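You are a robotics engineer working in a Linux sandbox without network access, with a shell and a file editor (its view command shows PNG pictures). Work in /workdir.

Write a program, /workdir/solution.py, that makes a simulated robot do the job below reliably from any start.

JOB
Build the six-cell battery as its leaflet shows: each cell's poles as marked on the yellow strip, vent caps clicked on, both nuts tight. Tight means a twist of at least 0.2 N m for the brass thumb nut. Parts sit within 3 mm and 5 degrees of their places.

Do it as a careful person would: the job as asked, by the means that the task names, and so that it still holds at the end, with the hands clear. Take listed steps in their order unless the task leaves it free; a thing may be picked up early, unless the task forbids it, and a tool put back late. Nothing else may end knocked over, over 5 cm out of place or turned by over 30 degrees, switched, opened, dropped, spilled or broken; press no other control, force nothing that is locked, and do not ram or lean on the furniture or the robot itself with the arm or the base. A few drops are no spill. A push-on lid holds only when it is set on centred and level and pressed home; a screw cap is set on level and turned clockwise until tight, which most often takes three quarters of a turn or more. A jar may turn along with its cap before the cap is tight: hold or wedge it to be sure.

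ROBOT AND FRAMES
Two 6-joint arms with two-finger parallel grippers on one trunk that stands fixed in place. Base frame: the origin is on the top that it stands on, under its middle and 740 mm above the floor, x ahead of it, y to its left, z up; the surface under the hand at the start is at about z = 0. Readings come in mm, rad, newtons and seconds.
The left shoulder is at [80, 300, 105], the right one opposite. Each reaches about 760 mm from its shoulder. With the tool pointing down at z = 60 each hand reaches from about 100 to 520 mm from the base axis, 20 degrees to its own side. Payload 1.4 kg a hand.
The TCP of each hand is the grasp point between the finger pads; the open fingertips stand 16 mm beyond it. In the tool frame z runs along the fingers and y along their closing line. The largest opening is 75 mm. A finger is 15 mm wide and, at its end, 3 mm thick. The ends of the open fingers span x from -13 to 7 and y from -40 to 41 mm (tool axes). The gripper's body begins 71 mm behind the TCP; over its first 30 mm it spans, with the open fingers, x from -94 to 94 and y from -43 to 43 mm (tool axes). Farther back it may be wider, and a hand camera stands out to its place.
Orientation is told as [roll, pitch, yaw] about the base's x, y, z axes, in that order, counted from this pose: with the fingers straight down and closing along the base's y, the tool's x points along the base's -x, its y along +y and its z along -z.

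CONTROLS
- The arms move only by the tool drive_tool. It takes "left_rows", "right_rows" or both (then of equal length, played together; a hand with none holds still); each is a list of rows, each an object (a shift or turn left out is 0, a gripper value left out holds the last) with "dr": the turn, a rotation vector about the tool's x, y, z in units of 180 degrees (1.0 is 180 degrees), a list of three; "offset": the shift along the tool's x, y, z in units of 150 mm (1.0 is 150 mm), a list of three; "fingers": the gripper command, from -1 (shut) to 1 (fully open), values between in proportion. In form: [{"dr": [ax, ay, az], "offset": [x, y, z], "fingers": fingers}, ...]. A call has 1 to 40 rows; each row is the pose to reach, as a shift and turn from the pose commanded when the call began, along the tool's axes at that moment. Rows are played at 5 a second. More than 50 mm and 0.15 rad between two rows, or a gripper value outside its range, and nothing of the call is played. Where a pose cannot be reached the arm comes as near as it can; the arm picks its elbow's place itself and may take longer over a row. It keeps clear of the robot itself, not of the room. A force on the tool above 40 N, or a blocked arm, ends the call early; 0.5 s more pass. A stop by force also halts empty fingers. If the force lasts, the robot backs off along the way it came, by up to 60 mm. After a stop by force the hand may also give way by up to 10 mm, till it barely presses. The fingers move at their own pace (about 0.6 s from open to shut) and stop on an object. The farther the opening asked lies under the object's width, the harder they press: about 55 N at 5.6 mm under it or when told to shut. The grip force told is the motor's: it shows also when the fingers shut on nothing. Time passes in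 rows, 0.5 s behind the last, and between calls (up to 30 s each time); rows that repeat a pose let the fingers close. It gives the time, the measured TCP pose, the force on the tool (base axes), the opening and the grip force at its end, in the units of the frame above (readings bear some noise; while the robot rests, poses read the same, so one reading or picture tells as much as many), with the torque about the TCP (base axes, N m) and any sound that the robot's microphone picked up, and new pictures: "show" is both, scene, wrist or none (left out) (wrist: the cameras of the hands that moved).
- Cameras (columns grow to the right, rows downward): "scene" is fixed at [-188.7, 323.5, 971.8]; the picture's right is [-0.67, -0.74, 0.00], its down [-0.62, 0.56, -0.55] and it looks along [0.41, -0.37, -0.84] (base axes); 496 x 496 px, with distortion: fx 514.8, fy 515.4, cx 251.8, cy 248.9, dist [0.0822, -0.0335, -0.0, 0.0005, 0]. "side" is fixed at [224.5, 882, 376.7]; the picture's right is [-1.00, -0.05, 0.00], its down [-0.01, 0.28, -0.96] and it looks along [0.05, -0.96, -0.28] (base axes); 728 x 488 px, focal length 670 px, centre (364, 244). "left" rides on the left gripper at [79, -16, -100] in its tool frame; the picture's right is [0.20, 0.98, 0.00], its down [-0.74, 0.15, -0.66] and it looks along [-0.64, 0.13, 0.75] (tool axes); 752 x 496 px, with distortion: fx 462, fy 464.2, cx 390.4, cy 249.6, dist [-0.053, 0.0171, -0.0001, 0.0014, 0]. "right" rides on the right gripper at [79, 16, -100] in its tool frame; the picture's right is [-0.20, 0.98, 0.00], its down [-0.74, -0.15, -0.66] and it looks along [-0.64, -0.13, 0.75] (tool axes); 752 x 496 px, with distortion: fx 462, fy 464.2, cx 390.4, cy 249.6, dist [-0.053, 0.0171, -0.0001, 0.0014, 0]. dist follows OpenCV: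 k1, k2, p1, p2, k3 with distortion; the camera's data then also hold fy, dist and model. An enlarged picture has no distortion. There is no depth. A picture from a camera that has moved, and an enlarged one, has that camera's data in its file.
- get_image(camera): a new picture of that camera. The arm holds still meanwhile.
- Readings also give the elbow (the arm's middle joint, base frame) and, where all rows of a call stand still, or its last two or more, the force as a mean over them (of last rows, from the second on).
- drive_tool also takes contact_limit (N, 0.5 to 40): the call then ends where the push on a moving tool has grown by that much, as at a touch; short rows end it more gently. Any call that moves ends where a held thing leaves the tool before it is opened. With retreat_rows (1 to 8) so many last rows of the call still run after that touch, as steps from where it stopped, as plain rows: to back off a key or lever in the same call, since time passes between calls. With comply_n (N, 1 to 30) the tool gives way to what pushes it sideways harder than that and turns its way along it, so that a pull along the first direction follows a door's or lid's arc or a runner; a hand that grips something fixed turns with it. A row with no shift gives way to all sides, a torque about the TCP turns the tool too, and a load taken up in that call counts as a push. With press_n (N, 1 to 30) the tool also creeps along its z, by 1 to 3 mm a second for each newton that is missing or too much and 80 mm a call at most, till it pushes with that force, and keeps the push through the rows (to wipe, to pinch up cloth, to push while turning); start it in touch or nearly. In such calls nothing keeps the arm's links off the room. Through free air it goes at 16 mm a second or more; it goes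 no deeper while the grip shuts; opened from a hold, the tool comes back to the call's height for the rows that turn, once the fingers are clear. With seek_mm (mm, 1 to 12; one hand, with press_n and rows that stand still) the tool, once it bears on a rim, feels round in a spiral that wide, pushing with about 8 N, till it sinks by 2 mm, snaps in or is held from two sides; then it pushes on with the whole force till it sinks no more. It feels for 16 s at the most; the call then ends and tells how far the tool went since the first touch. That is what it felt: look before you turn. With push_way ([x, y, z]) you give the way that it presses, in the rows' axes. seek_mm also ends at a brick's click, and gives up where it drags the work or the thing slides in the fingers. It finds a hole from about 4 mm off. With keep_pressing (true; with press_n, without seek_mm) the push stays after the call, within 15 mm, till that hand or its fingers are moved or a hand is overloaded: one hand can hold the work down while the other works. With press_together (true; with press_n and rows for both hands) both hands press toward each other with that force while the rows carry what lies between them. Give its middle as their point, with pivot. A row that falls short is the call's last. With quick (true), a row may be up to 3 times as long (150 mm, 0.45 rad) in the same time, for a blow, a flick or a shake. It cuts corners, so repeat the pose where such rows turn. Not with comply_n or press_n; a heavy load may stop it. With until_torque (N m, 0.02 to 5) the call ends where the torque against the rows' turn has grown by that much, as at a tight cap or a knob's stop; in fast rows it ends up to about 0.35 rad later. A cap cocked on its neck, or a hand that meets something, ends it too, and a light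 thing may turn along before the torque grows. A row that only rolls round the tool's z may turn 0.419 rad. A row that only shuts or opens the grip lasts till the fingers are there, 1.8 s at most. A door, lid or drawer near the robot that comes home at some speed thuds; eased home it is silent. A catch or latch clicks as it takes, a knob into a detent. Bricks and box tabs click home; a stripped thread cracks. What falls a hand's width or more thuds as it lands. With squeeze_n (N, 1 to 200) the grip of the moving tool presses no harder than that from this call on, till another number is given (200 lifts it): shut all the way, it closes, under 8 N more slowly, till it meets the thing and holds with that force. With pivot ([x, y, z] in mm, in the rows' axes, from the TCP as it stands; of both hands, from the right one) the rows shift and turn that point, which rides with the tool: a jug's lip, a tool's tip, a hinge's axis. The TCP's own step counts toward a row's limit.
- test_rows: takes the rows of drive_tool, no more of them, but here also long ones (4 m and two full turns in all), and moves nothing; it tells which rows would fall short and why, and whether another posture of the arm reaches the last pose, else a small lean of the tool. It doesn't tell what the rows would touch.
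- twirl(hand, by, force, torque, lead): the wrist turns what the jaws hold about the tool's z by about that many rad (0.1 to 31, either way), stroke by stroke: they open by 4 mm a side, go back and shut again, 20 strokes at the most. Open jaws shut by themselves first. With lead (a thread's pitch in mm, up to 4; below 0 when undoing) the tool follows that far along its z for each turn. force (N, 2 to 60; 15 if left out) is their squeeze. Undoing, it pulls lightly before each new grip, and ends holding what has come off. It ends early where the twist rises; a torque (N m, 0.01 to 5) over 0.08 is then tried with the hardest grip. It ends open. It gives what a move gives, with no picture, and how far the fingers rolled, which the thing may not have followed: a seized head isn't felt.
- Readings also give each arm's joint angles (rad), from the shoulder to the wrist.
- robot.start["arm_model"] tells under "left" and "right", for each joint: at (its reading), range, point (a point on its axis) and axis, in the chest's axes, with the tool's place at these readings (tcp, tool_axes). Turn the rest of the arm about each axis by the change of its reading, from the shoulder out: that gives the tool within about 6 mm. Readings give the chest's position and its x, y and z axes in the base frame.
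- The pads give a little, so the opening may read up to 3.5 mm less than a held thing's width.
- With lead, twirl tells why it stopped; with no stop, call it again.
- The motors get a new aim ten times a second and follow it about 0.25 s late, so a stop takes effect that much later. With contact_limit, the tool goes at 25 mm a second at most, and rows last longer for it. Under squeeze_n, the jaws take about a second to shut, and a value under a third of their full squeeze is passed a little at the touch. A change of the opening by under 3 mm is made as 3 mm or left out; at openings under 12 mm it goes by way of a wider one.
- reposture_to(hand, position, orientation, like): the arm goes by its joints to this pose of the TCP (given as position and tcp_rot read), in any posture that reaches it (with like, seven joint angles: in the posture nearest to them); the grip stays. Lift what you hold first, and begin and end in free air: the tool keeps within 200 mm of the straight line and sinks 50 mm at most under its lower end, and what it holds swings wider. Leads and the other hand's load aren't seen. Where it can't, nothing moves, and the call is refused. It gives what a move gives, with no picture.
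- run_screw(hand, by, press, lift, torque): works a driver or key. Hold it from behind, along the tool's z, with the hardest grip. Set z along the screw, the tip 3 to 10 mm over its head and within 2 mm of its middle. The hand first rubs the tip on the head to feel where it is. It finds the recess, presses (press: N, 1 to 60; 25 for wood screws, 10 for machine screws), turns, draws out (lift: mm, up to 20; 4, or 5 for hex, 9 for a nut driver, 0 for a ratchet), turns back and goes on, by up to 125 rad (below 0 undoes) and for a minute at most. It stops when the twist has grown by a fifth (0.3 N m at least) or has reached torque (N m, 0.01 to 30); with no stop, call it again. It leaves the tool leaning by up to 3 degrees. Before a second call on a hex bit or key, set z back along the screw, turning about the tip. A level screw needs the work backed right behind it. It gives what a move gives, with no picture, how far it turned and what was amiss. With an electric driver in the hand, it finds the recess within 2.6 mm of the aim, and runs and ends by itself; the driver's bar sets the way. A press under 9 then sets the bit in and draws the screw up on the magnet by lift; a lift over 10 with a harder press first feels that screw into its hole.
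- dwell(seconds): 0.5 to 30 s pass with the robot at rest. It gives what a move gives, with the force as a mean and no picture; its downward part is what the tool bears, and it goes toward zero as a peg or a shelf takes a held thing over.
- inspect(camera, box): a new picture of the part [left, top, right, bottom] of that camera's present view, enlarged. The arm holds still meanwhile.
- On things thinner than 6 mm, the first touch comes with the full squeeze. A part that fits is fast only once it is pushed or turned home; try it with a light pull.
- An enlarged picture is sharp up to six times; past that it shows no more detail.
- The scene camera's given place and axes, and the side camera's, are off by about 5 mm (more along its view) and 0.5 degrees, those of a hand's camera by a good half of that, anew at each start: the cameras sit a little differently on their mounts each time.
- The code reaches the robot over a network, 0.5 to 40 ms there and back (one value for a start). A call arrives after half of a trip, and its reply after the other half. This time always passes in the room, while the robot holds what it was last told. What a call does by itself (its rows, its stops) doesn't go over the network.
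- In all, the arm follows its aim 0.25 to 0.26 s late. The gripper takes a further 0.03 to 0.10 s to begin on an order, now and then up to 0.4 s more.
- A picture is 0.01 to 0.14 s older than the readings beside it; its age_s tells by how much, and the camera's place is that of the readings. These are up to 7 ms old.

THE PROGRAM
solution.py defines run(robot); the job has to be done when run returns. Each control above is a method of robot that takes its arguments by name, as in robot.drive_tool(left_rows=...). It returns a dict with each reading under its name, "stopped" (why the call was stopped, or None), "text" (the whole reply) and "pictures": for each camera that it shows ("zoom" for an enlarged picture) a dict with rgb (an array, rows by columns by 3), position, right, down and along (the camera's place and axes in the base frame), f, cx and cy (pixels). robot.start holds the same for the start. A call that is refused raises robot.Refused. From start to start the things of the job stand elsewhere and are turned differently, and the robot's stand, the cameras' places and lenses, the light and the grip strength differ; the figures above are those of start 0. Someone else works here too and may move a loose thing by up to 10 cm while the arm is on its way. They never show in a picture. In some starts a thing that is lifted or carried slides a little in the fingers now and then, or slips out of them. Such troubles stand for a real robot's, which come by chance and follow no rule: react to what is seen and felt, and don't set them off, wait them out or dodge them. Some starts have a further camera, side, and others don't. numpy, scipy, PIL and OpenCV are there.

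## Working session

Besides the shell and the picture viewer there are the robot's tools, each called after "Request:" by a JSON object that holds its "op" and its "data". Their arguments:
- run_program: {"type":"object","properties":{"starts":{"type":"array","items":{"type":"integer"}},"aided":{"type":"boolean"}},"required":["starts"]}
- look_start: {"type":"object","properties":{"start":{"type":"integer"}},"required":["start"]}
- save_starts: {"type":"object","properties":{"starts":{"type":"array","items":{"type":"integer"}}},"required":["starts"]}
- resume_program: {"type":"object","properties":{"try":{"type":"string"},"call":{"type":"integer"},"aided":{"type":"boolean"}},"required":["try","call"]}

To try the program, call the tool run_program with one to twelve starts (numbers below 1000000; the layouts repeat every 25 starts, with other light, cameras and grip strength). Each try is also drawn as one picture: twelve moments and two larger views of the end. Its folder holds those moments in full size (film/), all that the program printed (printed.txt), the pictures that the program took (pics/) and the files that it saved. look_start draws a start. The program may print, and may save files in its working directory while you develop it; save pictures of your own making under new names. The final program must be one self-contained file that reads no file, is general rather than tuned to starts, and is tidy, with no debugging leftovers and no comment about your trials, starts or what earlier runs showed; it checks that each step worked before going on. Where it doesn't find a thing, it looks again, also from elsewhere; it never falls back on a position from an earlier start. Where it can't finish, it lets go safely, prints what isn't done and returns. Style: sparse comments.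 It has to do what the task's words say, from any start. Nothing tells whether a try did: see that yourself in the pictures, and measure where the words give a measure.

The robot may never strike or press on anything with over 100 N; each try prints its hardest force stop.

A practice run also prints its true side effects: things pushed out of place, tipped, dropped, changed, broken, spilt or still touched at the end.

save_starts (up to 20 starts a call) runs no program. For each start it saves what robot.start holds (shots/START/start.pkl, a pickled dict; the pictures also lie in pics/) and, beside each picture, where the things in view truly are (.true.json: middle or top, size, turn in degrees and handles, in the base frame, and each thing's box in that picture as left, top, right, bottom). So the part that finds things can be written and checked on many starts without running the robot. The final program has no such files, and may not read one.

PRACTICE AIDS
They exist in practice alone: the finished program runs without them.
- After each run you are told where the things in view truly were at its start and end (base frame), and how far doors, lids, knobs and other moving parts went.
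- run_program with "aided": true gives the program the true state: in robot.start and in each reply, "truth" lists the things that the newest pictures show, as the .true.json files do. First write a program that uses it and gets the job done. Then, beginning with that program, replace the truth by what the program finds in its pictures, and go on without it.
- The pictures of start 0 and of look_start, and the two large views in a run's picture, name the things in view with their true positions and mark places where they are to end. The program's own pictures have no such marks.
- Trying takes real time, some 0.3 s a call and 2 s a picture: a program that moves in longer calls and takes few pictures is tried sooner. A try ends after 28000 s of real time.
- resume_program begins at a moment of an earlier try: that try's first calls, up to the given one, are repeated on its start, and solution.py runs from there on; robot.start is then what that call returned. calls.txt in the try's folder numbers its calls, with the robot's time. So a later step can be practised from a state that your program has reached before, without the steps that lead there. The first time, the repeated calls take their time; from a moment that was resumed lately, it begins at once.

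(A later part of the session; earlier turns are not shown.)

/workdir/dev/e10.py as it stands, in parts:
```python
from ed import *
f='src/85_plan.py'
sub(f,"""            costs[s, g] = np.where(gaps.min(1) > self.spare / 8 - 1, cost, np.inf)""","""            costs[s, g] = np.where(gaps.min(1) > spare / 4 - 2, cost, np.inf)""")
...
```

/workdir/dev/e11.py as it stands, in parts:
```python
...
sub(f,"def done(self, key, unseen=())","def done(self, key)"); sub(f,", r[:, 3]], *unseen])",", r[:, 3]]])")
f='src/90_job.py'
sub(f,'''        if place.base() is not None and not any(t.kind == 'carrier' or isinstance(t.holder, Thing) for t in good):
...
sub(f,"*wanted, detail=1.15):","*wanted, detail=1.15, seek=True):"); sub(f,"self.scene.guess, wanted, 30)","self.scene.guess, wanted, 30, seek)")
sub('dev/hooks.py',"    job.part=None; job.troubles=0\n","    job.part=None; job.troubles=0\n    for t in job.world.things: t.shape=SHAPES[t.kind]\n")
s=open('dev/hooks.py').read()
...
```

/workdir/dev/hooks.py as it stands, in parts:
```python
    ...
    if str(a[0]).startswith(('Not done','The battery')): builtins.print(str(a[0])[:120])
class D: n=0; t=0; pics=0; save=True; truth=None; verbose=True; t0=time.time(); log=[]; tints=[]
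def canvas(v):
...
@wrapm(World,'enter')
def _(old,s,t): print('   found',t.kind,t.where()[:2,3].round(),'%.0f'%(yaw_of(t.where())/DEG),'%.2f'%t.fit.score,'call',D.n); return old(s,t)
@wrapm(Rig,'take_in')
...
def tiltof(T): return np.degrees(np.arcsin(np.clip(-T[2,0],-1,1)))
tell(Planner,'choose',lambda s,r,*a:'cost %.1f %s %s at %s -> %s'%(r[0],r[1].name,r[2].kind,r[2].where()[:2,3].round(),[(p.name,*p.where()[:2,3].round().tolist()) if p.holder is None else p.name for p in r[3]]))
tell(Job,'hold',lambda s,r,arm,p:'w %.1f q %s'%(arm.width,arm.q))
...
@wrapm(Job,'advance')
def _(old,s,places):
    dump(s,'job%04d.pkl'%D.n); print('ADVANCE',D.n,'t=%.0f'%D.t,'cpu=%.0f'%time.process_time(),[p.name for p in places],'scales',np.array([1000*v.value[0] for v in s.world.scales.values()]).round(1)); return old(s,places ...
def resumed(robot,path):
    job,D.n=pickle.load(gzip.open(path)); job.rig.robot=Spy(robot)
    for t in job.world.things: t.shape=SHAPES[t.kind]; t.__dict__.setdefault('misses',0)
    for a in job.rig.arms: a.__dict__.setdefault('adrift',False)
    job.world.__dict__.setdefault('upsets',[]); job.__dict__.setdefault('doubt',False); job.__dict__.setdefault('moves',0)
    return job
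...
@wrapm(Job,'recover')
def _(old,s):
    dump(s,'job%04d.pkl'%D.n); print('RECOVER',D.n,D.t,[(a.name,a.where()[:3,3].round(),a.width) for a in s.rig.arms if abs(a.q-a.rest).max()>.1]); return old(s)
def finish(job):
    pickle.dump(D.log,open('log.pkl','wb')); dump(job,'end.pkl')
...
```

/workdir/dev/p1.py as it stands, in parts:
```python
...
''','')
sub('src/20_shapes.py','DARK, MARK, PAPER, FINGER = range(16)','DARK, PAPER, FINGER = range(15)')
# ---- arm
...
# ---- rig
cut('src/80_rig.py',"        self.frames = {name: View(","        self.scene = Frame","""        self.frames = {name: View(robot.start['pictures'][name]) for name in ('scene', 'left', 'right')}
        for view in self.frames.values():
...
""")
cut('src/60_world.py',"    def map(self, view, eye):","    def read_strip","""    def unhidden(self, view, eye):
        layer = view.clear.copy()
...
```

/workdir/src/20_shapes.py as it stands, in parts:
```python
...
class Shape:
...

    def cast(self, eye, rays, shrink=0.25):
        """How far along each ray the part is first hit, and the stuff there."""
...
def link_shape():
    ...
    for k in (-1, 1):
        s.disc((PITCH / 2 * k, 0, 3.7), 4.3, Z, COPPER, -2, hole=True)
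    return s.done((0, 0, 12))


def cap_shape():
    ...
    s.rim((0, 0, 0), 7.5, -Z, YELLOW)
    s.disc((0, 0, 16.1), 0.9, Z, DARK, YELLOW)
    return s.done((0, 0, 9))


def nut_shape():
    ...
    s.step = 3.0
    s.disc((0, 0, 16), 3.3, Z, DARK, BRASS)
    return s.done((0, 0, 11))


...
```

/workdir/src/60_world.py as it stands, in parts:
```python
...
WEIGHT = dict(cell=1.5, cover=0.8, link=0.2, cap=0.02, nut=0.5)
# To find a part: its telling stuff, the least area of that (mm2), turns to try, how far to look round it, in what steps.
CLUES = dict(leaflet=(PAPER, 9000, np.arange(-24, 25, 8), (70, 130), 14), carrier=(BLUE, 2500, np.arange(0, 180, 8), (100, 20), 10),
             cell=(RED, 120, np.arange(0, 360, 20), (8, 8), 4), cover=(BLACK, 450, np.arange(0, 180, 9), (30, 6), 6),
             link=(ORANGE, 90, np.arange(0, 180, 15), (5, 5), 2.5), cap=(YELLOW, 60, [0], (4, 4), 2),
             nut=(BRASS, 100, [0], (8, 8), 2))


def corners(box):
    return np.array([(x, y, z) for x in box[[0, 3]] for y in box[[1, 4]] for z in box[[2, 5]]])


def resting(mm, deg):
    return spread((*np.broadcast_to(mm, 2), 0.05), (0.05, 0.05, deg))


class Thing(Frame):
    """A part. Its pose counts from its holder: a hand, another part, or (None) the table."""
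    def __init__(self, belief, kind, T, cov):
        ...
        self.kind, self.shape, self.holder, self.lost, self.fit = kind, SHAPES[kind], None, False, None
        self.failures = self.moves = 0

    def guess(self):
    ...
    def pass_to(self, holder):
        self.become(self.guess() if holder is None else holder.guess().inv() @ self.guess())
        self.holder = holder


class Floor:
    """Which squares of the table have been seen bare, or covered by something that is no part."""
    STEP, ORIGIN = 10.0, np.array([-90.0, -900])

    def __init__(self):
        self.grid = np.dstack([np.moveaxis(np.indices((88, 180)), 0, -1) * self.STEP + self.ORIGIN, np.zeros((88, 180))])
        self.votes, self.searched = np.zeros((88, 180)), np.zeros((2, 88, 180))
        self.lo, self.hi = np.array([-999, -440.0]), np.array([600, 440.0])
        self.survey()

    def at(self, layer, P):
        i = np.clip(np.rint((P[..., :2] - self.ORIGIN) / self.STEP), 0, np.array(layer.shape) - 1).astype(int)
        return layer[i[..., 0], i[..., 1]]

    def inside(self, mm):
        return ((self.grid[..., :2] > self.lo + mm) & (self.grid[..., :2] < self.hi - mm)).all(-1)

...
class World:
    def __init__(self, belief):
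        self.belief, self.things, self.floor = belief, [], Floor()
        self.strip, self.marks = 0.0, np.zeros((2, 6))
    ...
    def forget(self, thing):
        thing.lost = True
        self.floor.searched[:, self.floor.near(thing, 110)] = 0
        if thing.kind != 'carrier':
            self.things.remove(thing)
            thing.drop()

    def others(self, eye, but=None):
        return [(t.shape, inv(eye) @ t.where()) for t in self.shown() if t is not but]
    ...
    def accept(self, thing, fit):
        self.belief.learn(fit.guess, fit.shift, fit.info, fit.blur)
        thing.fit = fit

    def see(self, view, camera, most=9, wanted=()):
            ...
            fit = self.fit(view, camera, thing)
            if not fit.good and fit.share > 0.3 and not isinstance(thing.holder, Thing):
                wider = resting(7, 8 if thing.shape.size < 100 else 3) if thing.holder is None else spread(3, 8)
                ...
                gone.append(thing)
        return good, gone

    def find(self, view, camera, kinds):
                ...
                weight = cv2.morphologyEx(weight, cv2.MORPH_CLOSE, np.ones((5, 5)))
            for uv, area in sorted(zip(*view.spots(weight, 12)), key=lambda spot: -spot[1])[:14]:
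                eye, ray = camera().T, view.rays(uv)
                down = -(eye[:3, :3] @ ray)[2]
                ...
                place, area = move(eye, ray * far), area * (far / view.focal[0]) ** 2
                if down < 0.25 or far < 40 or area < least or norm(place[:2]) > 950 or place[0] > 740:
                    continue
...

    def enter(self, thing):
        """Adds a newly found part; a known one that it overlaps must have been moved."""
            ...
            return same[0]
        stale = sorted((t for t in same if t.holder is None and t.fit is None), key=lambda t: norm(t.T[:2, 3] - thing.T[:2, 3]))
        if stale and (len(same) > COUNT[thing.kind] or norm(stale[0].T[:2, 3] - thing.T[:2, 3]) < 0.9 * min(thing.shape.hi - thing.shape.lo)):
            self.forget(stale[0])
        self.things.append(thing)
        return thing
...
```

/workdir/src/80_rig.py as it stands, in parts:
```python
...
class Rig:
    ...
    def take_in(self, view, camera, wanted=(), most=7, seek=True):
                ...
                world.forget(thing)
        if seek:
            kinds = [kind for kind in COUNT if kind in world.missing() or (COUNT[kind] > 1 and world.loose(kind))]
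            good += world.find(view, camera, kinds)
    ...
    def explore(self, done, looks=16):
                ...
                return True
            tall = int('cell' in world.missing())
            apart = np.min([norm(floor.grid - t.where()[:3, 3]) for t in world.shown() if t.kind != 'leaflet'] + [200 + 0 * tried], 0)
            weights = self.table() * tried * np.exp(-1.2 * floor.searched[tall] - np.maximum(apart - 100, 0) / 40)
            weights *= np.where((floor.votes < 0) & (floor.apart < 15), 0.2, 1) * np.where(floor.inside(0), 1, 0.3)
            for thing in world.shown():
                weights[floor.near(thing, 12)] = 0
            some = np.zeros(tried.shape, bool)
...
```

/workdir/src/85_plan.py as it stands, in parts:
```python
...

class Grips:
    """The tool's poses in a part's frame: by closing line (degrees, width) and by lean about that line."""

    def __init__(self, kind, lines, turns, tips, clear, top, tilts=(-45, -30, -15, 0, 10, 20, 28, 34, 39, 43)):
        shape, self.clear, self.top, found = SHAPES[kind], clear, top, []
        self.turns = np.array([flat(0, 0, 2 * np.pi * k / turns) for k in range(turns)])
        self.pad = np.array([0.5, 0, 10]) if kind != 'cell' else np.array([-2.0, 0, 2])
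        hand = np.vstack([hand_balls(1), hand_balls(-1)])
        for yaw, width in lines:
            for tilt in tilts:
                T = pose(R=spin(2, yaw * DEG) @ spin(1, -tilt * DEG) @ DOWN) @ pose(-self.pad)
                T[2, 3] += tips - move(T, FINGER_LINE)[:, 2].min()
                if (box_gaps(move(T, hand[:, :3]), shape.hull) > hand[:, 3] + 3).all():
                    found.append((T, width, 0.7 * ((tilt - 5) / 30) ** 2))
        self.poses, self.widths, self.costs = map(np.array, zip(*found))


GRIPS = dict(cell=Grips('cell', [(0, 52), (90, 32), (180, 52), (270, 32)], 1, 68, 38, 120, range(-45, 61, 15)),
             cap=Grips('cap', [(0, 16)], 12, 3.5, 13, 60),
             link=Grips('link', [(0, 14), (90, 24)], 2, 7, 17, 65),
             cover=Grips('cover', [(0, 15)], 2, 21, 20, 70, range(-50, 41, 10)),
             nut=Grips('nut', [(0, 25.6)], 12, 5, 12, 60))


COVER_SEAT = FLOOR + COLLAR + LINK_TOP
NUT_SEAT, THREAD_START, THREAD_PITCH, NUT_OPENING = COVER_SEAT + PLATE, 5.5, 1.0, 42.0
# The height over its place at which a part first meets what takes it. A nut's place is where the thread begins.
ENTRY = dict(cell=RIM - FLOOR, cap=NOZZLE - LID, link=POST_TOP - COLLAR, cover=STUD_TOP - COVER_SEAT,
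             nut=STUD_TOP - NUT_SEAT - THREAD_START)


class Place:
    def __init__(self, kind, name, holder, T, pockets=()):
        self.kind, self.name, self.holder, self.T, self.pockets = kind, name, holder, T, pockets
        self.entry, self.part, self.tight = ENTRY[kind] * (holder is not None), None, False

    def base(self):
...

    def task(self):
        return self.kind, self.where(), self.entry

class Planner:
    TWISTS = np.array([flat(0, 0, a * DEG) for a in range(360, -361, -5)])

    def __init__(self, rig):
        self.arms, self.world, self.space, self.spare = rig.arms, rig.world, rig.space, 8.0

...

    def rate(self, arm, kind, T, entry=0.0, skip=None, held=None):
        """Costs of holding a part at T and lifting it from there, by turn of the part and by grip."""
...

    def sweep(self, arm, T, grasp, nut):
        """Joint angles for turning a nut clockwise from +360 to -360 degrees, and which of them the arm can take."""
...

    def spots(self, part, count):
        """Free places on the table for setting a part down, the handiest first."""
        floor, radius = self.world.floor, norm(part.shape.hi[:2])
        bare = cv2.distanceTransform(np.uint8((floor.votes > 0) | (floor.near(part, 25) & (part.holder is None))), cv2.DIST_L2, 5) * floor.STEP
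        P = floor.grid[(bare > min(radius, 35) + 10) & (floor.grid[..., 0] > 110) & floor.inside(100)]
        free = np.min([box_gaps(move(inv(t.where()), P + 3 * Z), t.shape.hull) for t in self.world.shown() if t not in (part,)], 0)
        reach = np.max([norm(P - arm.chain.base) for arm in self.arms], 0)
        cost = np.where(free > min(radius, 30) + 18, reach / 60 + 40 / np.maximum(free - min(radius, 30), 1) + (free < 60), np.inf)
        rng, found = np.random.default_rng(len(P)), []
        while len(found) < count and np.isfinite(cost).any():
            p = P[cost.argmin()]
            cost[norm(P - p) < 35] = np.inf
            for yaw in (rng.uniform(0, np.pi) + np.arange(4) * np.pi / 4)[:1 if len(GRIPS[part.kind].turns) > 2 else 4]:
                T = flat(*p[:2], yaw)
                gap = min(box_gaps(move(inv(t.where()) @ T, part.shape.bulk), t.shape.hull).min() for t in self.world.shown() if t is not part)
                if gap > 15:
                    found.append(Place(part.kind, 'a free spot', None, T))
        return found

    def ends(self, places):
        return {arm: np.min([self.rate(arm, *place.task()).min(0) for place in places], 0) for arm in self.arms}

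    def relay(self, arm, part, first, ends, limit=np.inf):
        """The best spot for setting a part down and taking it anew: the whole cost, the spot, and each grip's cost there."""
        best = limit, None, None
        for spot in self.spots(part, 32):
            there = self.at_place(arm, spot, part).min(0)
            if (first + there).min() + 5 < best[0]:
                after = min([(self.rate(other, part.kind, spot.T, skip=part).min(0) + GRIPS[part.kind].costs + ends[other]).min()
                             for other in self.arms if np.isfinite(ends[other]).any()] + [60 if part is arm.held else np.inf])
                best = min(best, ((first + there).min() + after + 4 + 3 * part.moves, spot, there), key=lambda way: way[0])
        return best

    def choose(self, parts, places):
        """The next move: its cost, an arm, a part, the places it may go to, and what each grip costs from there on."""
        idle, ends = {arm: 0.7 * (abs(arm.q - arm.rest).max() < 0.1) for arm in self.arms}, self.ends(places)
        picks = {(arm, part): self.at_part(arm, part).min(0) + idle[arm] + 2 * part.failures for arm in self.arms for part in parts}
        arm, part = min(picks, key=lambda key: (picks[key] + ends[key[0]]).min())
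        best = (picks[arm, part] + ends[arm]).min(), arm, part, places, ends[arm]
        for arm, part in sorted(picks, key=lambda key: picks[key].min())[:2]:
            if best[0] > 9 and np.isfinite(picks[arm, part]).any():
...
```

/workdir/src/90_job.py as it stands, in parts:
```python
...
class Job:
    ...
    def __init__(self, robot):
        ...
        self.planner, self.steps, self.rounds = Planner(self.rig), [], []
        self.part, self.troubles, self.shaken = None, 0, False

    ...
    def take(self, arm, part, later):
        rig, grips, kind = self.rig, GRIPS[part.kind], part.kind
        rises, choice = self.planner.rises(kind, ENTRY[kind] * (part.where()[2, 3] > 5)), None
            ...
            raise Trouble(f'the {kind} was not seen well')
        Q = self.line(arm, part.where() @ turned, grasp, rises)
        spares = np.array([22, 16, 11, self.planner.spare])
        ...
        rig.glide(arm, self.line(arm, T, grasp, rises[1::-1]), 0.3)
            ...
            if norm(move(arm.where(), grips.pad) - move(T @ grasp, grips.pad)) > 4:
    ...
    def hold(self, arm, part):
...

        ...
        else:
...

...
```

View /workdir/dev/m1.png

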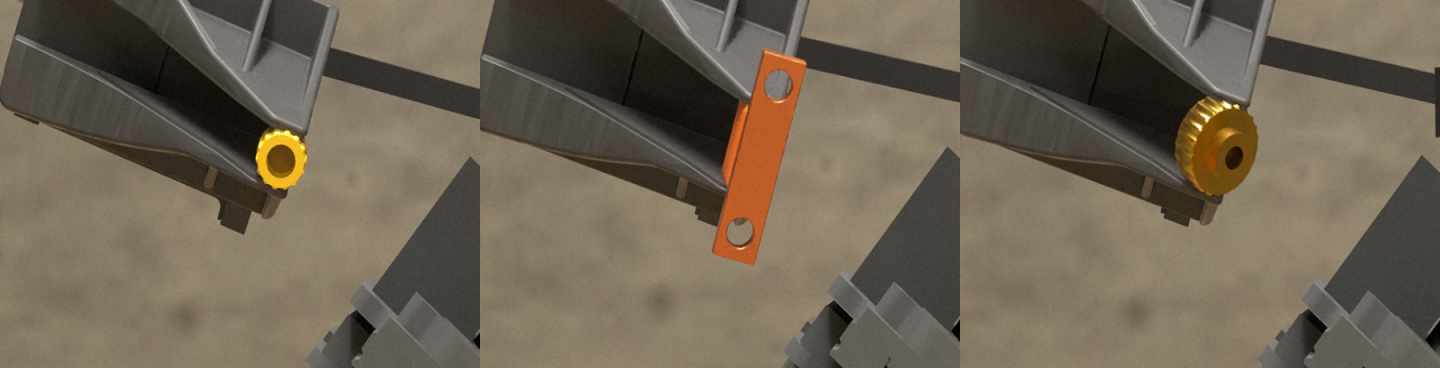

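```bash
cd /workdir/dev; cat > p2.py <<'E'
from ed import *
sub('src/20_shapes.py',"        s.disc((PITCH / 2 * k, 0, 3.7), 4.3, Z, COPPER, -2, hole=True)\n","        s.disc((PITCH / 2 * k, 0, 3.7), 4.3, Z, COPPER, -2, hole=True)\n        s.disc((PITCH / 2 * k, 0, 0), 4.3, -Z, COPPER, -2, hole=True)\n")
sub('src/20_shapes.py',"    s.disc((0, 0, 16.1), 0.9, Z, DARK, YELLOW)\n","    s.disc((0, 0, 16.1), 0.9, Z, DARK, YELLOW)\n    s.disc((0, 0, 0), 4.7, -Z, YELLOW, YELLOW, hole=True)\n")
sub('src/20_shapes.py',"    s.disc((0, 0, 16), 3.3, Z, DARK, BRASS)\n","    s.disc((0, 0, 16), 3.3, Z, DARK, BRASS)\n    s.disc((0, 0, 0), 3.1, -Z, DARK, BRASS)\n")
sub('src/20_shapes.py',"    def cast(self","""    def laid(self, axis, deg):
        \"\"\"The pose of the part when tipped about a level axis, over the origin and touching the table.\"\"\"
        R, rims = turn(axis * deg * DEG), self.edges[self.edges[:, 12:15].any(1)]
        return pose(np.r_[-R[:2] @ self.middle, (rims[:, 15] - rims[:, :3] @ R[2]).max()], R) if deg else np.eye(4)

    def cast(self""")
W='src/60_world.py'
cut(W,"# To find a part:","def corners",'''# To find a part: its telling stuff, the least area of that (mm2), turns to try, how far to look round it, in what steps.
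CLUES = dict(leaflet=(PAPER, 9000, np.arange(-24, 25, 8), (70, 130), 14), carrier=(BLUE, 2500, np.arange(0, 180, 8), (100, 20), 10),
             cell=(RED, 120, np.arange(0, 360, 20), (8, 8), 4), cover=(BLACK, 450, np.arange(0, 180, 9), (30, 6), 6),
             link=(ORANGE, 90, np.arange(0, 180, 15), (5, 5), 2.5), cap=(YELLOW, 60, [0], (4, 4), 2),
             nut=(BRASS, 100, [0], (8, 8), 2))
# How a part that has fallen over can lie on the table: the axes that it tips about, and the angles.
FALLEN = dict(cell=([X, -X, Y, -Y], [90]), cap=([Y], [90, 180]), nut=([Y], [47, 90, 180]), link=([X], [90, 180]), cover=([X], [120]))


def tipped(kind, angles):
    return [SHAPES[kind].laid(axis, deg) for deg in angles for axis in FALLEN[kind][0][:4 if deg else 1]]


''')
cut(W,"def resting(mm, deg):","class Thing")
sub(W,"        self.failures = self.moves = 0\n","        self.failures = self.moves = self.sightings = self.misses = 0\n")
sub(W,"""        self.holder = holder

""","""        self.holder = holder

    def middle(self):
        return move(self.where(), self.shape.middle)

    def fallen(self):
        return lean(self.where()) > 20 * DEG

    def resting(self, mm, deg, up=0.05, tilt=0.05):
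        \"\"\"The covariance of a part that may have slid and turned on the table.\"\"\"
        A = adjoint(inv(self.where()) @ pose(self.middle()))
        return A @ spread((mm, mm, up), (tilt, tilt, deg)) @ A.T

    def sliding(self, mm, deg):
        \"\"\"The covariance of a held part that may have slid between the fingers.\"\"\"
        A = adjoint(inv(self.T) @ pose(6 * Z))
        return A @ spread((mm, 1, mm), (3, deg, 3)) @ A.T

""")
sub(W,"self.belief, self.things, self.floor = belief, [], Floor()","self.belief, self.things, self.floor, self.upsets = belief, [], Floor(), []")
sub(W,"""        thing.lost = True
        self.floor.searched""","""        thing.lost = True
        if thing.sightings > 2:
            self.upsets.append((thing.middle()[:2], 250))
        self.floor.searched""")
sub(W,"    def others(self","""    def upset(self, place):
        \"\"\"Whether things hereabouts may have fallen over.\"\"\"
        return any(norm(place[:2] - middle) < radius for middle, radius in self.upsets)

    def others(self""")
sub(W,"        thing.fit = fit\n","        thing.fit, thing.misses, thing.sightings = fit, 0, thing.sightings + 1\n")
cut(W,"            if not fit.good and fit.share > 0.3 and not","        return good, gone","""            ways = ([thing.resting(7, 8 if thing.shape.size < 100 else 3)] if thing.holder is None else
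                    [thing.sliding(3, 8), thing.sliding(8, 18)] if isinstance(thing.holder, Arm) else [])
            for wider in ways:
                if not fit.good and fit.share > 0.3:
                    wide = self.fit(view, camera, thing, wider)
                    if wide.good and wide.score > max(0.6, fit.score + 0.1):
                        thing.loosen(wider)
                        fit = wide
            if fit.good:
                self.accept(thing, fit)
                good.append(thing)
            elif fit.share > 0.5 and sizes[thing] > 20:
                thing.misses += 1
                gone += [thing] * bool(fit.score < 0.36 or thing.misses > 3)
""")
cut(W,"                if down < 0.25 or far < 40 or area","    def enter(self",'''                upset = kind in FALLEN and kind in self.missing() and self.upset(place)
                if down < 0.25 or far < 40 or area < least / (1 + upset) or norm(place[:2]) > 950 or place[0] > 740:
                    continue
                if kind != 'leaflet' and (far > 1.6 * view.focal[0] * (1 + SHAPES[kind].size / 40) or area > 25 * least):
                    continue
                hits = [shape.cast(inv(T)[:3, 3], ray[None] @ T[:3, :3], -1.5) for shape, T in self.others(eye)]
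                if any(d[0] < far + (400 if s[0] == stuff else 8) and (s[0] in (stuff, PAPER) or not upset) for d, s in hits):
                    continue
                first = min([d[0] for d, s in hits], default=np.inf)
                thing = self.try_out(view, camera, kind, ray, upset, max(eye[2, 3] - first * down, 0))
                if thing:
                    found.append(self.enter(thing))
                    if COUNT[kind] == 1:
                        break
        return found

    def placings(self, view, eye, kind, ray, rests, height):
        """Poses on that ray in which a part's colours match the picture, the best first."""
        shape, (stuff, _, yaws, reach, step) = SHAPES[kind], CLUES[kind]
        near = [(s, T) for s, T in self.others(eye) if norm(np.cross(ray, move(T, s.middle))) < s.size + 2 * shape.size]
        shifts = np.mgrid[-reach[0]:reach[0] + 1:step, -reach[1]:reach[1] + 1:step].reshape(2, -1).T
        way, tries = eye[:3, :3] @ ray, []

        def onto_ray(yaw, rest, key):
            T = flat(0, 0, yaw * DEG, height)
            key = move(T @ rest, key)
            T[:2, 3] = (eye[:3, 3] + way * (key[2] - eye[2, 3]) / way[2] - key)[:2]
            return T

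        for rest in rests:
            lying = kind in FALLEN and lean(rest) > 0
            for yaw in np.arange(0, 360, np.diff(yaws)[0] if len(yaws) > 1 else 30) if lying and (len(yaws) > 1 or lean(rest) < 3) else yaws:
                T = onto_ray(yaw, rest, shape.key)
                line = Outline(view, shape, inv(eye) @ T @ rest, near, 100, cut=False)
                if len(line.P) > 15 and (line.inner == stuff).sum() > 2 * lying - 1:
                    T = onto_ray(yaw, rest, line.P[line.inner == stuff].mean(0)) if lying else T
                    uv, n, _ = line.project(view, inv(eye) @ T @ rest)
                    spots = view.pixels(move(inv(eye) @ T, move(rest, line.P) + np.c_[shifts, 0 * shifts[:, 0]][:, None]))
                    score = line.match(view, spots, n, max(1.5, 0.6 * step * view.focal[0] / norm(move(T @ rest, shape.key) - eye[:3, 3])))
                    tries += [(score[i], T @ flat(*shifts[i]) @ rest) for i in np.argsort(-score)[:1 + (shape.size > 100)]]
        return [T for score, T in sorted(tries, key=lambda t: -t[0]) if score > 0.4]

    def try_out(self, view, camera, kind, ray, upset=False, height=0.0, least=0.62):
        """A part on that ray that fits the picture, if any. Where things are upset it may lie, lean, or be at that height."""
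        shape, (yaws, _, step), eye = SHAPES[kind], CLUES[kind][2:], camera().T
        groups = [([pose(R=turn(Y * 29 * DEG * (kind == 'leaflet')))], 0, False, 3 if shape.size > 100 else 2)]
        if upset:
            groups += [([rest], 0, False, 2) for rest in tipped(kind, FALLEN[kind][1])]
            groups += [(tipped(kind, (0, 30, 60, 90, 120, 180)), h, True, 6) for h in {0, height * (height > 4)}]
        thing, best = Thing(self.belief, kind, np.eye(4), np.zeros((6, 6))), None
        for rests, h, loose, count in groups:
            handicap = loose * (0.04 if shape.size > 50 else 0.1)
            tries = self.placings(view, eye, kind, ray, rests, h)[:count] if least + handicap < 0.9 else []
            while tries:
                thing.T = tries.pop(0)
                turning = 0.6 * np.diff(yaws)[0] if len(yaws) > 1 else 18 if 0 < lean(thing.T) < 3 else 0.1
                cov = thing.resting(1.2 * step, turning, *(8, 15) * loose) + spread(0, (0, kind == 'leaflet', 0))
                thing.restart(thing.T, cov)
                fit = self.fit(view, camera, thing)
                if loose and fit.score > 0.3:
                    thing.restart(eye @ fit.T, cov := cov / 4)
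                    fit = self.fit(view, camera, thing)
                lowest = move(eye @ fit.T, shape.edges[:, :3])[:, 2].min()
                if fit.good and fit.share > 0.45 and fit.score - handicap > least and (not loose or -5 < lowest < h + 25):
                    best, least = (fit, thing.T, cov), fit.score - handicap + 0.01
                    if kind == 'carrier':
                        tries += [eye @ fit.T @ flat(k * PITCH, 0) for k in (-1, 1)]
        if best is None:
            return thing.drop()
        thing.restart(*best[1:])
        self.accept(thing, best[0])
        return thing

    def rethink(self, view, camera, thing):
        """From afar a small part that has fallen over looks like one that stands; a near picture tells."""
        thing.lost, ray = True, unit(move(inv(camera().T), thing.middle()))
        height = move(thing.where(), thing.shape.bulk)[:, 2].min()
        other = self.try_out(view, camera, thing.kind, ray, True, max(height, 0), max(thing.fit.score + 0.05, 0.62) if thing.fit else 0.62)
        thing.lost = False
        if other and other.where()[:3, 2] @ thing.where()[:3, 2] < 0.94:
            self.forget(thing)
            self.enter(other)
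        elif other:
            other.drop()

''')
sub(W,"""            for uv, area in sorted(zip(*view.spots(weight, 12)), key=lambda spot: -spot[1])[:14]:
""","""            for uv, area in sorted(zip(*view.spots(weight, 12)), key=lambda spot: -spot[1])[:14 * (len(self.belief.free) > 11)]:
""")
cut(W,"        stale = sorted(","        self.things.append(thing)","""        apart = lambda other: norm(other.middle() - thing.middle())
        stale = sorted((t for t in same if t.holder is None and t.fit is None), key=apart)
        if stale and (len(same) > COUNT[thing.kind] or apart(stale[0]) < 0.9 * min(thing.shape.hi - thing.shape.lo)):
            self.forget(stale[0])
""")
R='src/80_rig.py'
sub(R,"        if seek:\n            kinds =","""        for thing in wanted[:1]:
            if seek and thing in world.loose(getattr(thing, 'kind', None)) and thing.shape.size < 50 and world.upset(thing.middle()):
                world.rethink(view, camera, thing)
        if seek:
            kinds =""")
sub(R,"            tall = int('cell' in world.missing())\n","            tall = int('cell' in world.missing() and not world.upsets)\n            if n == 6:\n                world.upsets += [(middle, 1000) for middle, _ in world.upsets[-1:]]\n")
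sub(R,"            for thing in world.shown():\n                weights[","            for middle, _ in world.upsets[-3:]:\n                weights += 3 * self.table() * tried ** 2 * np.exp(-(norm(floor.grid[..., :2] - middle) / 110) ** 2)\n            for thing in world.shown():\n                weights[")

P='src/85_plan.py'
cut(P,"class Grips:","COVER_SEAT =",'''class Grips:
    """The tool's poses in a part's frame: by closing line (degrees, width, height) and by lean about that line.

    The height is the fingertips' on a part that stands, and the pad's on one that has fallen."""
    # By kind: turns that leave the part alike, the rise that frees the fingers, and the height to lift it by.
    SIZES = dict(cell=(1, 38, 120), cap=(12, 13, 60), link=(2, 17, 65), cover=(2, 20, 70), nut=(12, 12, 60))

    def __init__(self, kind, lines, tilts=(-45, -30, -15, 0, 10, 20, 28, 34, 39, 43), pad=(0.5, 0, 10), fallen=False):
        (turns, self.clear, self.top), self.kind, self.pad, found = self.SIZES[kind], kind, np.array(pad), []
        self.turns = np.array([flat(0, 0, 2 * np.pi * k / turns) for k in range(turns)])
        hand = np.vstack([hand_balls(1), hand_balls(-1)])
        for yaw, width, height in lines:
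            for tilt in tilts:
                T = pose(R=spin(2, yaw * DEG) @ spin(1, -tilt * DEG) @ DOWN) @ pose(-self.pad)
                T[2, 3] += height - (0 if fallen else move(T, FINGER_LINE)[:, 2].min())
                if (box_gaps(move(T, hand[:, :3]), SHAPES[kind].hull) > hand[:, 3] + 3).all():
                    found.append((T, width, 0.0 if fallen else 0.7 * ((tilt - 5) / 30) ** 2, tilt))
        self.poses, self.widths, self.costs, self.tilts = map(np.array, zip(*found))


CELL_LINES, ALL_ROUND = [(0, 52), (90, 32), (180, 52), (270, 32)], np.arange(-180, 180, 7.5)
GRIPS = dict(cell=Grips('cell', [(*line, 68) for line in CELL_LINES], range(-45, 61, 15), (-2, 0, 2)),
             cap=Grips('cap', [(0, 16, 3.5)]),
             link=Grips('link', [(0, 14, 7), (90, 24, 7)]),
             cover=Grips('cover', [(0, 15, 21)], range(-50, 41, 10)),
             nut=Grips('nut', [(0, 25.6, 5)]))
RIGHTING = dict(cell=Grips('cell', [(*line, z) for line in CELL_LINES for z in (76, 48, 20)], range(-120, 121, 15), (0, 0, 7), True),
                cap=Grips('cap', [(0, 16, 8)], ALL_ROUND, (0.5, 0, 12.5), True),
                link=Grips('link', [(0, 14, 14), (90, 24, 15), (90, 58, 2)], ALL_ROUND, (0.5, 0, 12.5), True),
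                cover=Grips('cover', [(0, 15, 32)], range(-60, 61, 15), fallen=True),
                nut=Grips('nut', [(0, 25.6, 9.5)], ALL_ROUND, (0.5, 0, 12.5), True))


''')
sub(P,"""self.entry, self.part, self.tight = ENTRY[kind] * (holder is not None), None, False
""","""self.entry, self.part, self.tight, self.rest = ENTRY[kind] * (holder is not None), None, False, T
""")
cut(P,"    def task(self):","class Planner")
cut(P,"    def rate(self","    def sweep(self",'''    def rate(self, arm, grips, Ts, entry=0.0, skip=None, wanted=True):
        """Costs of holding a part and lifting it, by its pose and by grip. A part in the hand has only the grip that it is in."""
        kind, shape, rises, held = grips.kind, SHAPES[grips.kind], self.rises(grips.kind, entry), skip and skip is arm.held
        poses, widths = (inv(skip.T)[None], np.array([arm.width])) if held else (grips.poses, grips.widths)
        costs, spare = np.full((len(Ts), len(poses)), np.inf), min(4, self.spare) if held else self.spare
        tools = Ts[:, None] @ poses
        room, slant = arm.solve(tools)[1], abs(tools[..., 2, 1])
        s, g = np.nonzero((room > (0.036 if held else 0.06)) & (slant < 0.72) & (tools[..., 2, 2] < -0.2) & wanted)
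        if len(s):
            Q, leans = arm.column(Ts[s], poses[g], rises)
            ok = (leans[:, 2] == 0) & (leans.max(1) < (24 if kind == 'cell' else 50) * DEG) & (abs(np.diff(Q, axis=1)).max((1, 2)) < 0.8)
            s, g, Q, leans = s[ok], g[ok], Q[ok], leans[ok]
        if len(s):
            bulk = shape.bulk - 7 * np.sign(np.round(shape.bulk - shape.middle)) * (grips is RIGHTING[kind])
            load = carry(np.linalg.inv(poses[g]), bulk)[:, None]
            load = np.where((rises > entry + 3)[:, None, None], load, -arm.chain.TIP * 0.8).reshape(Q.size // 6, -1, 3)
            gaps = self.space.gaps(arm, Q.reshape(-1, 6), np.repeat(widths[g] + spare, len(rises)), load, skip)
            gaps = gaps.reshape(len(s), len(rises), -1).min(1)
            cost = 3 * np.exp(-gaps / 5).sum(1) + 6 * np.exp(-arm.chain.room(Q[:, 2]) / 0.06) + 3 * np.exp(-room[s, g] / 0.1)
            cost += leans.max(1) / (15 if kind == 'cell' else 50) / DEG + 6 * slant[s, g]
            costs[s, g] = np.where(gaps.min(1) > spare / 2 - 4, cost, np.inf)
        if kind == 'nut' and entry:
            costs += sum(np.minimum(np.roll(costs, k, 0), 12) / (1 + k) for k in (1, 2, 3)) / 2
        return costs

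    def grips(self, part):
        return (RIGHTING if part.fallen() else GRIPS)[part.kind]

    def at_part(self, arm, part):
        """After failures with a part the costs are stirred, so that other grips get their turn."""
        grips = self.grips(part)
        costs = self.rate(arm, grips, part.where() @ grips.turns, self.sunk(part), part) + grips.costs
        return costs + part.failures * np.random.default_rng([part.failures, arm.side + 1]).uniform(1, 3, costs.shape[1])

    def sunk(self, part):
        """How deep a loose part may sit on or in another one."""
        return ENTRY[part.kind] * (part.where()[2, 3] > 5 and not part.fallen())

    def at_place(self, arm, place, part=None):
        grips = GRIPS[place.kind]
        return self.rate(arm, grips, place.where() @ grips.turns, place.entry, part)

''')
cut(P,"    def spots(self",None,'''    def spots(self, part, count):
        """Free points of the table for setting a part down, the handiest first."""
        floor, radius = self.world.floor, norm(part.shape.hi[:2])
        bare = cv2.distanceTransform(np.uint8((floor.votes > 0) | (floor.near(part, 25) & (part.holder is None))), cv2.DIST_L2, 5) * floor.STEP
        P = floor.grid[(bare > min(radius, 35) + 10) & (floor.grid[..., 0] > 110) & floor.inside(100)]
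        free = np.min([box_gaps(move(inv(t.where()), P + 3 * Z), t.shape.hull) for t in self.world.shown() if t is not part], 0)
        reach = np.max([norm(P - arm.chain.base) for arm in self.arms], 0)
        cost = np.where(free > min(radius, 30) + 18, reach / 60 + 40 / np.maximum(free - min(radius, 30), 1) + (free < 60), np.inf)
        found = []
        while len(found) < count and np.isfinite(cost).any():
            found.append(P[cost.argmin()])
            cost[norm(P - found[-1]) < 35 + 3 * len(found)] = np.inf
        return found

    def stands(self, part, p, upright, tilts=(0,)):
        """Ways to let a part go at p, upright or else lying: its poses, those that it then settles in, and their costs."""
        kind, rng = part.kind, np.random.default_rng([part.moves, part.failures, int(norm(p))])
        yaws = rng.uniform(0, np.pi) + np.arange(8) * np.pi / 4
        ways = [(part.shape.laid(axis, deg + tilt), part.shape.laid(axis, deg), abs(tilt) / 8)
                for deg in ([0] if upright else FALLEN[kind][1]) for tilt in tilts for axis in FALLEN[kind][0][:4 if deg or tilt else 1]]
        ways = [(flat(*p[:2], yaw) @ T, flat(*p[:2], yaw) @ rest, cost) for T, rest, cost in ways for yaw in yaws]
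        Ts, rests, costs = map(np.array, zip(*ways))
        P = carry(rests, part.shape.bulk).reshape(-1, 3)
        for thing in self.world.shown():
            if thing is not part and norm(thing.middle() - p) < thing.shape.size + 2 * part.shape.size + 15:
                costs[box_gaps(move(inv(thing.where()), P), thing.shape.hull).reshape(len(Ts), -1).min(1) < 15] = np.inf
        return Ts, rests, costs

    def there(self, arm, part, grips, Ts, costs, wanted=True):
        """Costs of setting a part down, by pose and by grip."""
        turns = grips.turns[:1]
        if part is arm.held and len(grips.turns) > 1:
            across = grips.turns[:, :3, :3] @ part.T[1, :3]
            turns = grips.turns if len(grips.turns) == 2 else grips.turns[abs(across[:, 1]) > 0.96]
        elif len(grips.turns) > 1:
            turns = grips.turns[::len(grips.turns) // 2]
        wanted = np.repeat(np.isfinite(costs), len(turns))[:, None] & wanted
        rated = self.rate(arm, grips, (Ts[:, None] @ turns).reshape(-1, 4, 4), 0.0, part, wanted)
        return rated.reshape(len(Ts), len(turns), -1).min(1) + costs[:, None]

    def ends(self, places):
        """What each grip costs at the best of these places. A steep one hides a cell's pocket from the hand's camera."""
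        blind = 5 * (GRIPS[places[0].kind].tilts > 45)
        return {arm: np.min([self.at_place(arm, place).min(0) for place in places], 0) + blind for arm in self.arms}

    def afterward(self, part, T, ends):
        """What it costs to go on with a part that has been set down at T."""
        grips, costs = (RIGHTING if lean(T) > 0.1 else GRIPS)[part.kind], [np.inf]
        held = {arm: arm.held for arm in self.arms}
        for arm in self.arms:
            arm.held, was = None, part.lost
            if lean(T) > 0.1:
                first = self.rate(arm, grips, T @ grips.turns, skip=part).min(0)
                Ts, _, extra = self.stands(part, move(T, part.shape.middle), True, self.TILTS[part.kind])
                costs.append((first + self.there(arm, part, grips, Ts, extra, np.isfinite(first))).min() + 10)
            elif np.isfinite(ends[arm]).any():
                costs.append((self.rate(arm, grips, T @ grips.turns, skip=part).min(0) + grips.costs + ends[arm]).min())
            arm.held = held[arm]
        return min(costs)

    def relay(self, arm, part, first, ends, limit=np.inf):
        """The best spot for setting a part down and taking it anew: the whole cost, the spot, and each grip's cost there."""
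        best, grips, odd = (limit, None, None), self.grips(part), part.fallen() or part is arm.held
        for upright in (True, False)[:1 + odd]:
            tilts = (0,) if not odd else self.TILTS[part.kind] if upright else (0, 10)
            for p in self.spots(part, 12 if odd else 8):
                Ts, rests, costs = self.stands(part, p, upright, tilts)
                there = self.there(arm, part, grips, Ts, costs, np.isfinite(first))
                sums = (first + there).min(1) + 4 + 3 * part.moves
                for i in np.argsort(sums)[:4 if upright else 2]:
                    if sums[i] + (1 if upright else 14) < best[0]:
                        spot = Place(part.kind, 'a free spot', None, Ts[i])
                        spot.rest = rests[i]
                        cost = sums[i] + min(self.afterward(part, rests[i], ends), 60 + 9 * lean(rests[i]) if odd else np.inf)
                        best = min(best, (cost, spot, there[i]), key=lambda way: way[0])
            if best[0] < 45:
                break
        return best

    def choose(self, parts, places):
        """The next move: its cost, an arm, a part, the places it may go to, and what each grip costs from there on."""
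        idle, ends = {arm: 0.7 * (abs(arm.q - arm.rest).max() < 0.1) for arm in self.arms}, self.ends(places)
        picks = {(arm, part): self.at_part(arm, part).min(0) + idle[arm] for arm in self.arms for part in parts}
        keys = sorted((key for key in picks if np.isfinite(picks[key]).any()), key=lambda key: picks[key].min())
        standing, fallen = ([key for key in keys if key[1].fallen() == down] for down in (False, True))
        ways = [((picks[arm, part] + ends[arm]).min(), arm, part, places, ends[arm]) for arm, part in standing]
        best = min(ways, key=lambda way: way[0], default=(np.inf,) * 5)
        for arm, part in fallen[:3] + standing[:2]:
            urgent = 20 * part.fallen()
            if best[0] + urgent > 9:
                cost, spot, there = self.relay(arm, part, picks[arm, part], ends, best[0] + urgent)
                best = (cost - urgent, arm, part, [spot], there) if spot else best
        return best
''')
sub(P,"arm.held, was = None, part.lost","arm.held = None")
sub(P,"range(360, -361, -5)])\n","range(360, -361, -5)])\n    # Tilts from which a part that is let go rights itself.\n    TILTS = dict(cell=(0, 10), cap=(0, 10, 20), nut=(0, 10, 18), link=(0, 10, 22), cover=(0,))\n")

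J='src/90_job.py'
sub(J,"self.part, self.troubles, self.shaken = None, 0, False","self.part, self.shaken, self.doubt, self.known = None, False, False, 0")
cut(J,"        rig, grips, kind = self.rig, GRIPS[part.kind], part.kind","        Q = self.line(arm, part.where() @ turned","""        rig, grips, kind = self.rig, self.planner.grips(part), part.kind
        rises, choice = self.planner.rises(kind, self.planner.sunk(part)), None
        for attempt in range(5):
            costs = self.planner.at_part(arm, part) + later
            if choice is not None and costs[choice] < costs.min() + 2 and part.fit and norm(part.where()[:3, 3] - T[:3, 3]) < 15:
                break
            choice = np.unravel_index(costs.argmin(), costs.shape)
            if np.isinf(costs[choice]):
                raise Trouble(f'no way to take the {kind} as it now lies')
            turned, grasp, width = grips.turns[choice[0]], grips.poses[choice[1]], grips.widths[choice[1]]
            T = part.where() @ turned
            arm.opening = min(width + 22, 75)
            self.sight(arm, T, grasp, rises[2] + 45 - 15 * (attempt % 2), move(T, part.shape.key))
            rig.look(arm, part)
            if part.lost or self.planner.grips(part) is not grips:
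                raise Trouble(f'the {kind} does not lie as it did')
        else:
            raise Trouble(f'the {kind} was not seen well')
""")
sub(J,"(1, 1, 1, 1, 1, 9 if len(grips.turns) > 2 else 1), 6):","(1, 1, 1, 1, 1, 9 if len(grips.turns) > 2 and not part.fallen() else 1), 6):")
sub(J,"floor.votes[floor.near(part, 15) & (part.where()[2, 3] < 5)] = 2","floor.votes[floor.near(part, 15) & (not self.planner.sunk(part))] = 2")
cut(J,"        if part.kind == 'cover' and place.holder:","        return part in good","""        placed = lambda: any(t.kind == 'carrier' or isinstance(t.holder, Thing) for t in good)
        if place.holder and (part.kind == 'cover' or not placed()):
            carrier = self.steps[0][0].holder
            good += self.rig.overlook(move(carrier.where(), carrier.shape.bulk), part, carrier, detail=1.3, seek=False)
            if carrier.lost or not (placed() or part.kind == 'cover'):
                raise Trouble(f'the place of {place.name} is not where it was')
""")
cut(J,"        if np.isinf(costs[place].min()):","        turned, rises = grips","""        if np.isinf(costs[place].min()):
            return self.set_down(arm)
""")
sub(J,"""            self.watch(arm, part, place)
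        rig.drive(arm, arm.commands(arm.q + np.linspace""","""            self.watch(arm, part, place)
            if self.offset(part, seat())[0] > 20:
                break
        if self.offset(part, seat())[0] > 5:
            raise Trouble(f'{place.name} cannot be brought over its place')
        rig.drive(arm, arm.commands(arm.q + np.linspace""")
sub(J,"place.base().loosen(resting(0.7, 0.3))","place.base().loosen(place.base().resting(0.7, 0.3))")
sub(J,"            part.restart(seat, resting(3, 4))\n","            part.restart(place.rest, np.zeros((6, 6)))\n            part.loosen(part.resting(3 + 20 * lean(inv(place.T) @ place.rest), 4))\n")
cut(J,"    def set_down(self","    def torque","""    def set_down(self, arm):
        places = [place for places in self.steps for place in places if place.kind == arm.held.kind and not place.part]
        spot = self.loosely(lambda: self.planner.relay(arm, arm.held, 0, self.planner.ends(places)))[1]
        if spot is None:
            raise Trouble(f'no spot to set the {arm.held.kind} down on')
        self.put(arm, [spot])

    def loosely(self, plan):
        \"\"\"A plan with the usual room for the fingers, or else with less.\"\"\"
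        for self.planner.spare in (8.0, 4.0, 1.0):
            if np.isfinite((way := plan())[0]):
                break
        return way

""")
cut(J,"    def advance(self","    def insist(self",'''    def audit(self):
        """Opens again each place whose part has been knocked off it. Returns whether there was one."""
        rig, carrier = self.rig, self.steps[0][0].holder
        places = [place for places in self.steps[3:] for place in places if place.part]
        places = [place for place in places if place.kind == places[-1].kind]
        if places:
            rig.overlook(move(carrier.where(), carrier.shape.bulk), *(place.part for place in places), detail=1.4, seek=False)
        for place in places:
            part = place.part
            part.misses = min(part.misses, 1)
            for _ in range(3):
                if part.misses in (1, 2):
                    part.loosen(spread(0.7, 1))
                    rig.view_from_above(rig.arms, move(part.where(), part.shape.bulk), np.ones(len(part.shape.bulk)), wanted=[part])
            if part.misses > 2:
                place.part, place.tight = None, False
                self.world.forget(part)
        self.doubt = False
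        return not all(place.part for place in places)

    def advance(self):
        """Makes one move toward the first step that isn't done."""
        rig, world, carrier = self.rig, self.world, self.steps[0][0].holder
        places = next((left for places in self.steps if (left := [place for place in places if not place.part])), None)
        if carrier.lost:
            rig.overlook(world.floor.grid[world.floor.near(carrier, 100)])
        for arm in rig.arms:
            if arm.held:
                return self.set_down(arm) if carrier.lost or arm.held.failures % 3 == 2 else self.put(arm, places)
        if not carrier.lost and (self.doubt or places and places[0].kind == 'cover') and self.audit():
            return
        if not places:
            self.screw(*self.rounds[0])
            return self.rounds.pop(0)
        kind = places[0].kind
        if not rig.explore(lambda: world.loose(kind) and not carrier.lost):
            raise Trouble(f'no {"carrier" if carrier.lost else kind} is to be found')
        astray = [part for part in world.loose(kind) if self.planner.sunk(part) and part.failures < 3]
        cost, arm, part, targets, later = self.loosely(lambda: self.planner.choose(astray or world.loose(kind), places))
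        if np.isinf(cost):
            for part in world.loose(kind):
                part.failures += 1
                rig.view_from_above(rig.arms, move(part.where(), part.shape.bulk), np.ones(len(part.shape.bulk)), wanted=[part])
            rig.explore(lambda: kind not in world.missing(), 4)
            raise Trouble(f'no {kind} can be brought to its place')
        self.part, self.known = part, len(world.things)
        self.take(arm, part, later)
        self.put(arm, targets)

    def recover(self):
        """Gets a working hand clear, and finds out how things stand."""
        rig, world, drop = self.rig, self.world, None
        for arm in rig.arms:
            if arm.held and arm.width < arm.gripped - 4:
                drop = arm.held.middle()
                world.forget(arm.held)
                arm.held = None
            if not arm.held and not arm.opening:
                rig.release(arm, max(arm.width + 12, 40 * (drop is not None)))
            if abs(arm.q - arm.rest).max() > 0.1:
                T = arm.held.where() if arm.held else arm.where()
                self.rise(arm, T, np.clip(170 - T[2, 3], 10, 70), 0.4)
                rig.look(arm, arm.held)
        if drop is not None:
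            P = world.floor.grid[::2, ::2][norm(world.floor.grid[::2, ::2, :2] - drop[:2]) < 130] + 20 * Z
            for _ in range(2):
                rig.view_from_above(rig.arms, P, np.exp(-(norm(P[:, :2] - drop[:2]) / 90) ** 2))
            rig.explore(lambda: len(world.things) >= self.known, 4)
        self.shaken, self.doubt = False, True

''')
cut(J,"        for places in self.steps:\n            while not all","    def finish","""        for _ in range(80):
            if self.rounds:
                self.insist(self.advance, 9)

    def clear(self, arm):
        if arm.held:
            self.set_down(arm)
        self.rig.travel(arm, PARK)

""")
H='dev/hooks.py'
sub(H,"""def _(old,s,places):
    dump(s,'job%04d.pkl'%D.n); print('ADVANCE',D.n,'t=%.0f'%D.t,'cpu=%.0f'%time.process_time(),[p.name for p in places],'scales',np.array([1000*v.value[0] for v in s.world.scales.values()]).round(1)); return old(s,places)""",
"""def _(old,s):
    if D.n>D.most: raise SystemError('too long')
    dump(s,'job%04d.pkl'%D.n); print('ADVANCE',D.n,'t=%.0f'%D.t,'cpu=%.0f'%time.process_time(),'done',sum(bool(p.part) for l in s.steps for p in l),'things',len(s.world.things)); return old(s)""")
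sub(H,"class D: n=0;","class D: most=1900; n=0;")
sub(H,"t.__dict__.setdefault('misses',0)","t.__dict__.setdefault('misses',0); t.__dict__.setdefault('sightings',5)")
sub(H,"job.__dict__.setdefault('moves',0)","job.__dict__.setdefault('known',len(job.world.things))\n    for l in job.steps:\n        for p in l: p.__dict__.setdefault('rest',p.T)\n    for a in job.rig.arms: a.read(robot.start)")
sub(H,"'%.0f'%(yaw_of(t.where())/DEG),'%.2f'%t.fit.score","'z %.0f up'%t.middle()[2],t.where()[2,:3],'%.2f'%t.fit.score")
sub(H,"t.where()[:2,3].round(),'z","t.middle()[:2].round(),'z")
sub(H,"tell(Planner,'choose',lambda s,r,*a:'cost","tell(Planner,'choose',lambda s,r,*a:'none' if r[0]==np.inf else 'cost")
sub(H,"(p.name,*p.where()[:2,3].round().tolist()) if","(p.name,*p.where()[:2,3].round().tolist(),round(lean(p.T)/DEG)) if")
E
python3 p2.py; cd ..; cat > dev/r_res.py <<'E'
def run(robot):
    D.most=420
    play(resumed(robot,'/workdir/runs/023_start2/job0041.pkl'))
E
dev/mk.sh hooks r_res; python3 - <<'E'
import sys; sys.path.insert(0,'dev')
from lib import *
for k,g in RIGHTING.items(): print(k,len(g.poses),len(GRIPS[k].poses),[t[:3,3] for t in tipped(k,FALLEN[k][1])])
E
```

```text
2507 solution.py
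cell 186 32 [array([ 0.  , 52.88, 26.  ]), array([  0.  , -52.88,  26.  ]), array([-52.88,   0.  ,  16.  ]), array([52.88,  0.  , 16.  ])]
cap 48 10 [array([-7.85,  0.  ,  7.9 ]), array([-0. ,  0. , 16.1])]
link 144 20 [array([ 0.  , 11.12,  7.  ]), array([ 0.,  0., 23.])]
cover 7 10 [array([ 0.  , 16.89, 26.75])]
nut 48 10 [array([-5.63,  0.  ,  4.99]), array([-7.7,  0. , 12.7]), array([-0.,  0., 16.])]
```

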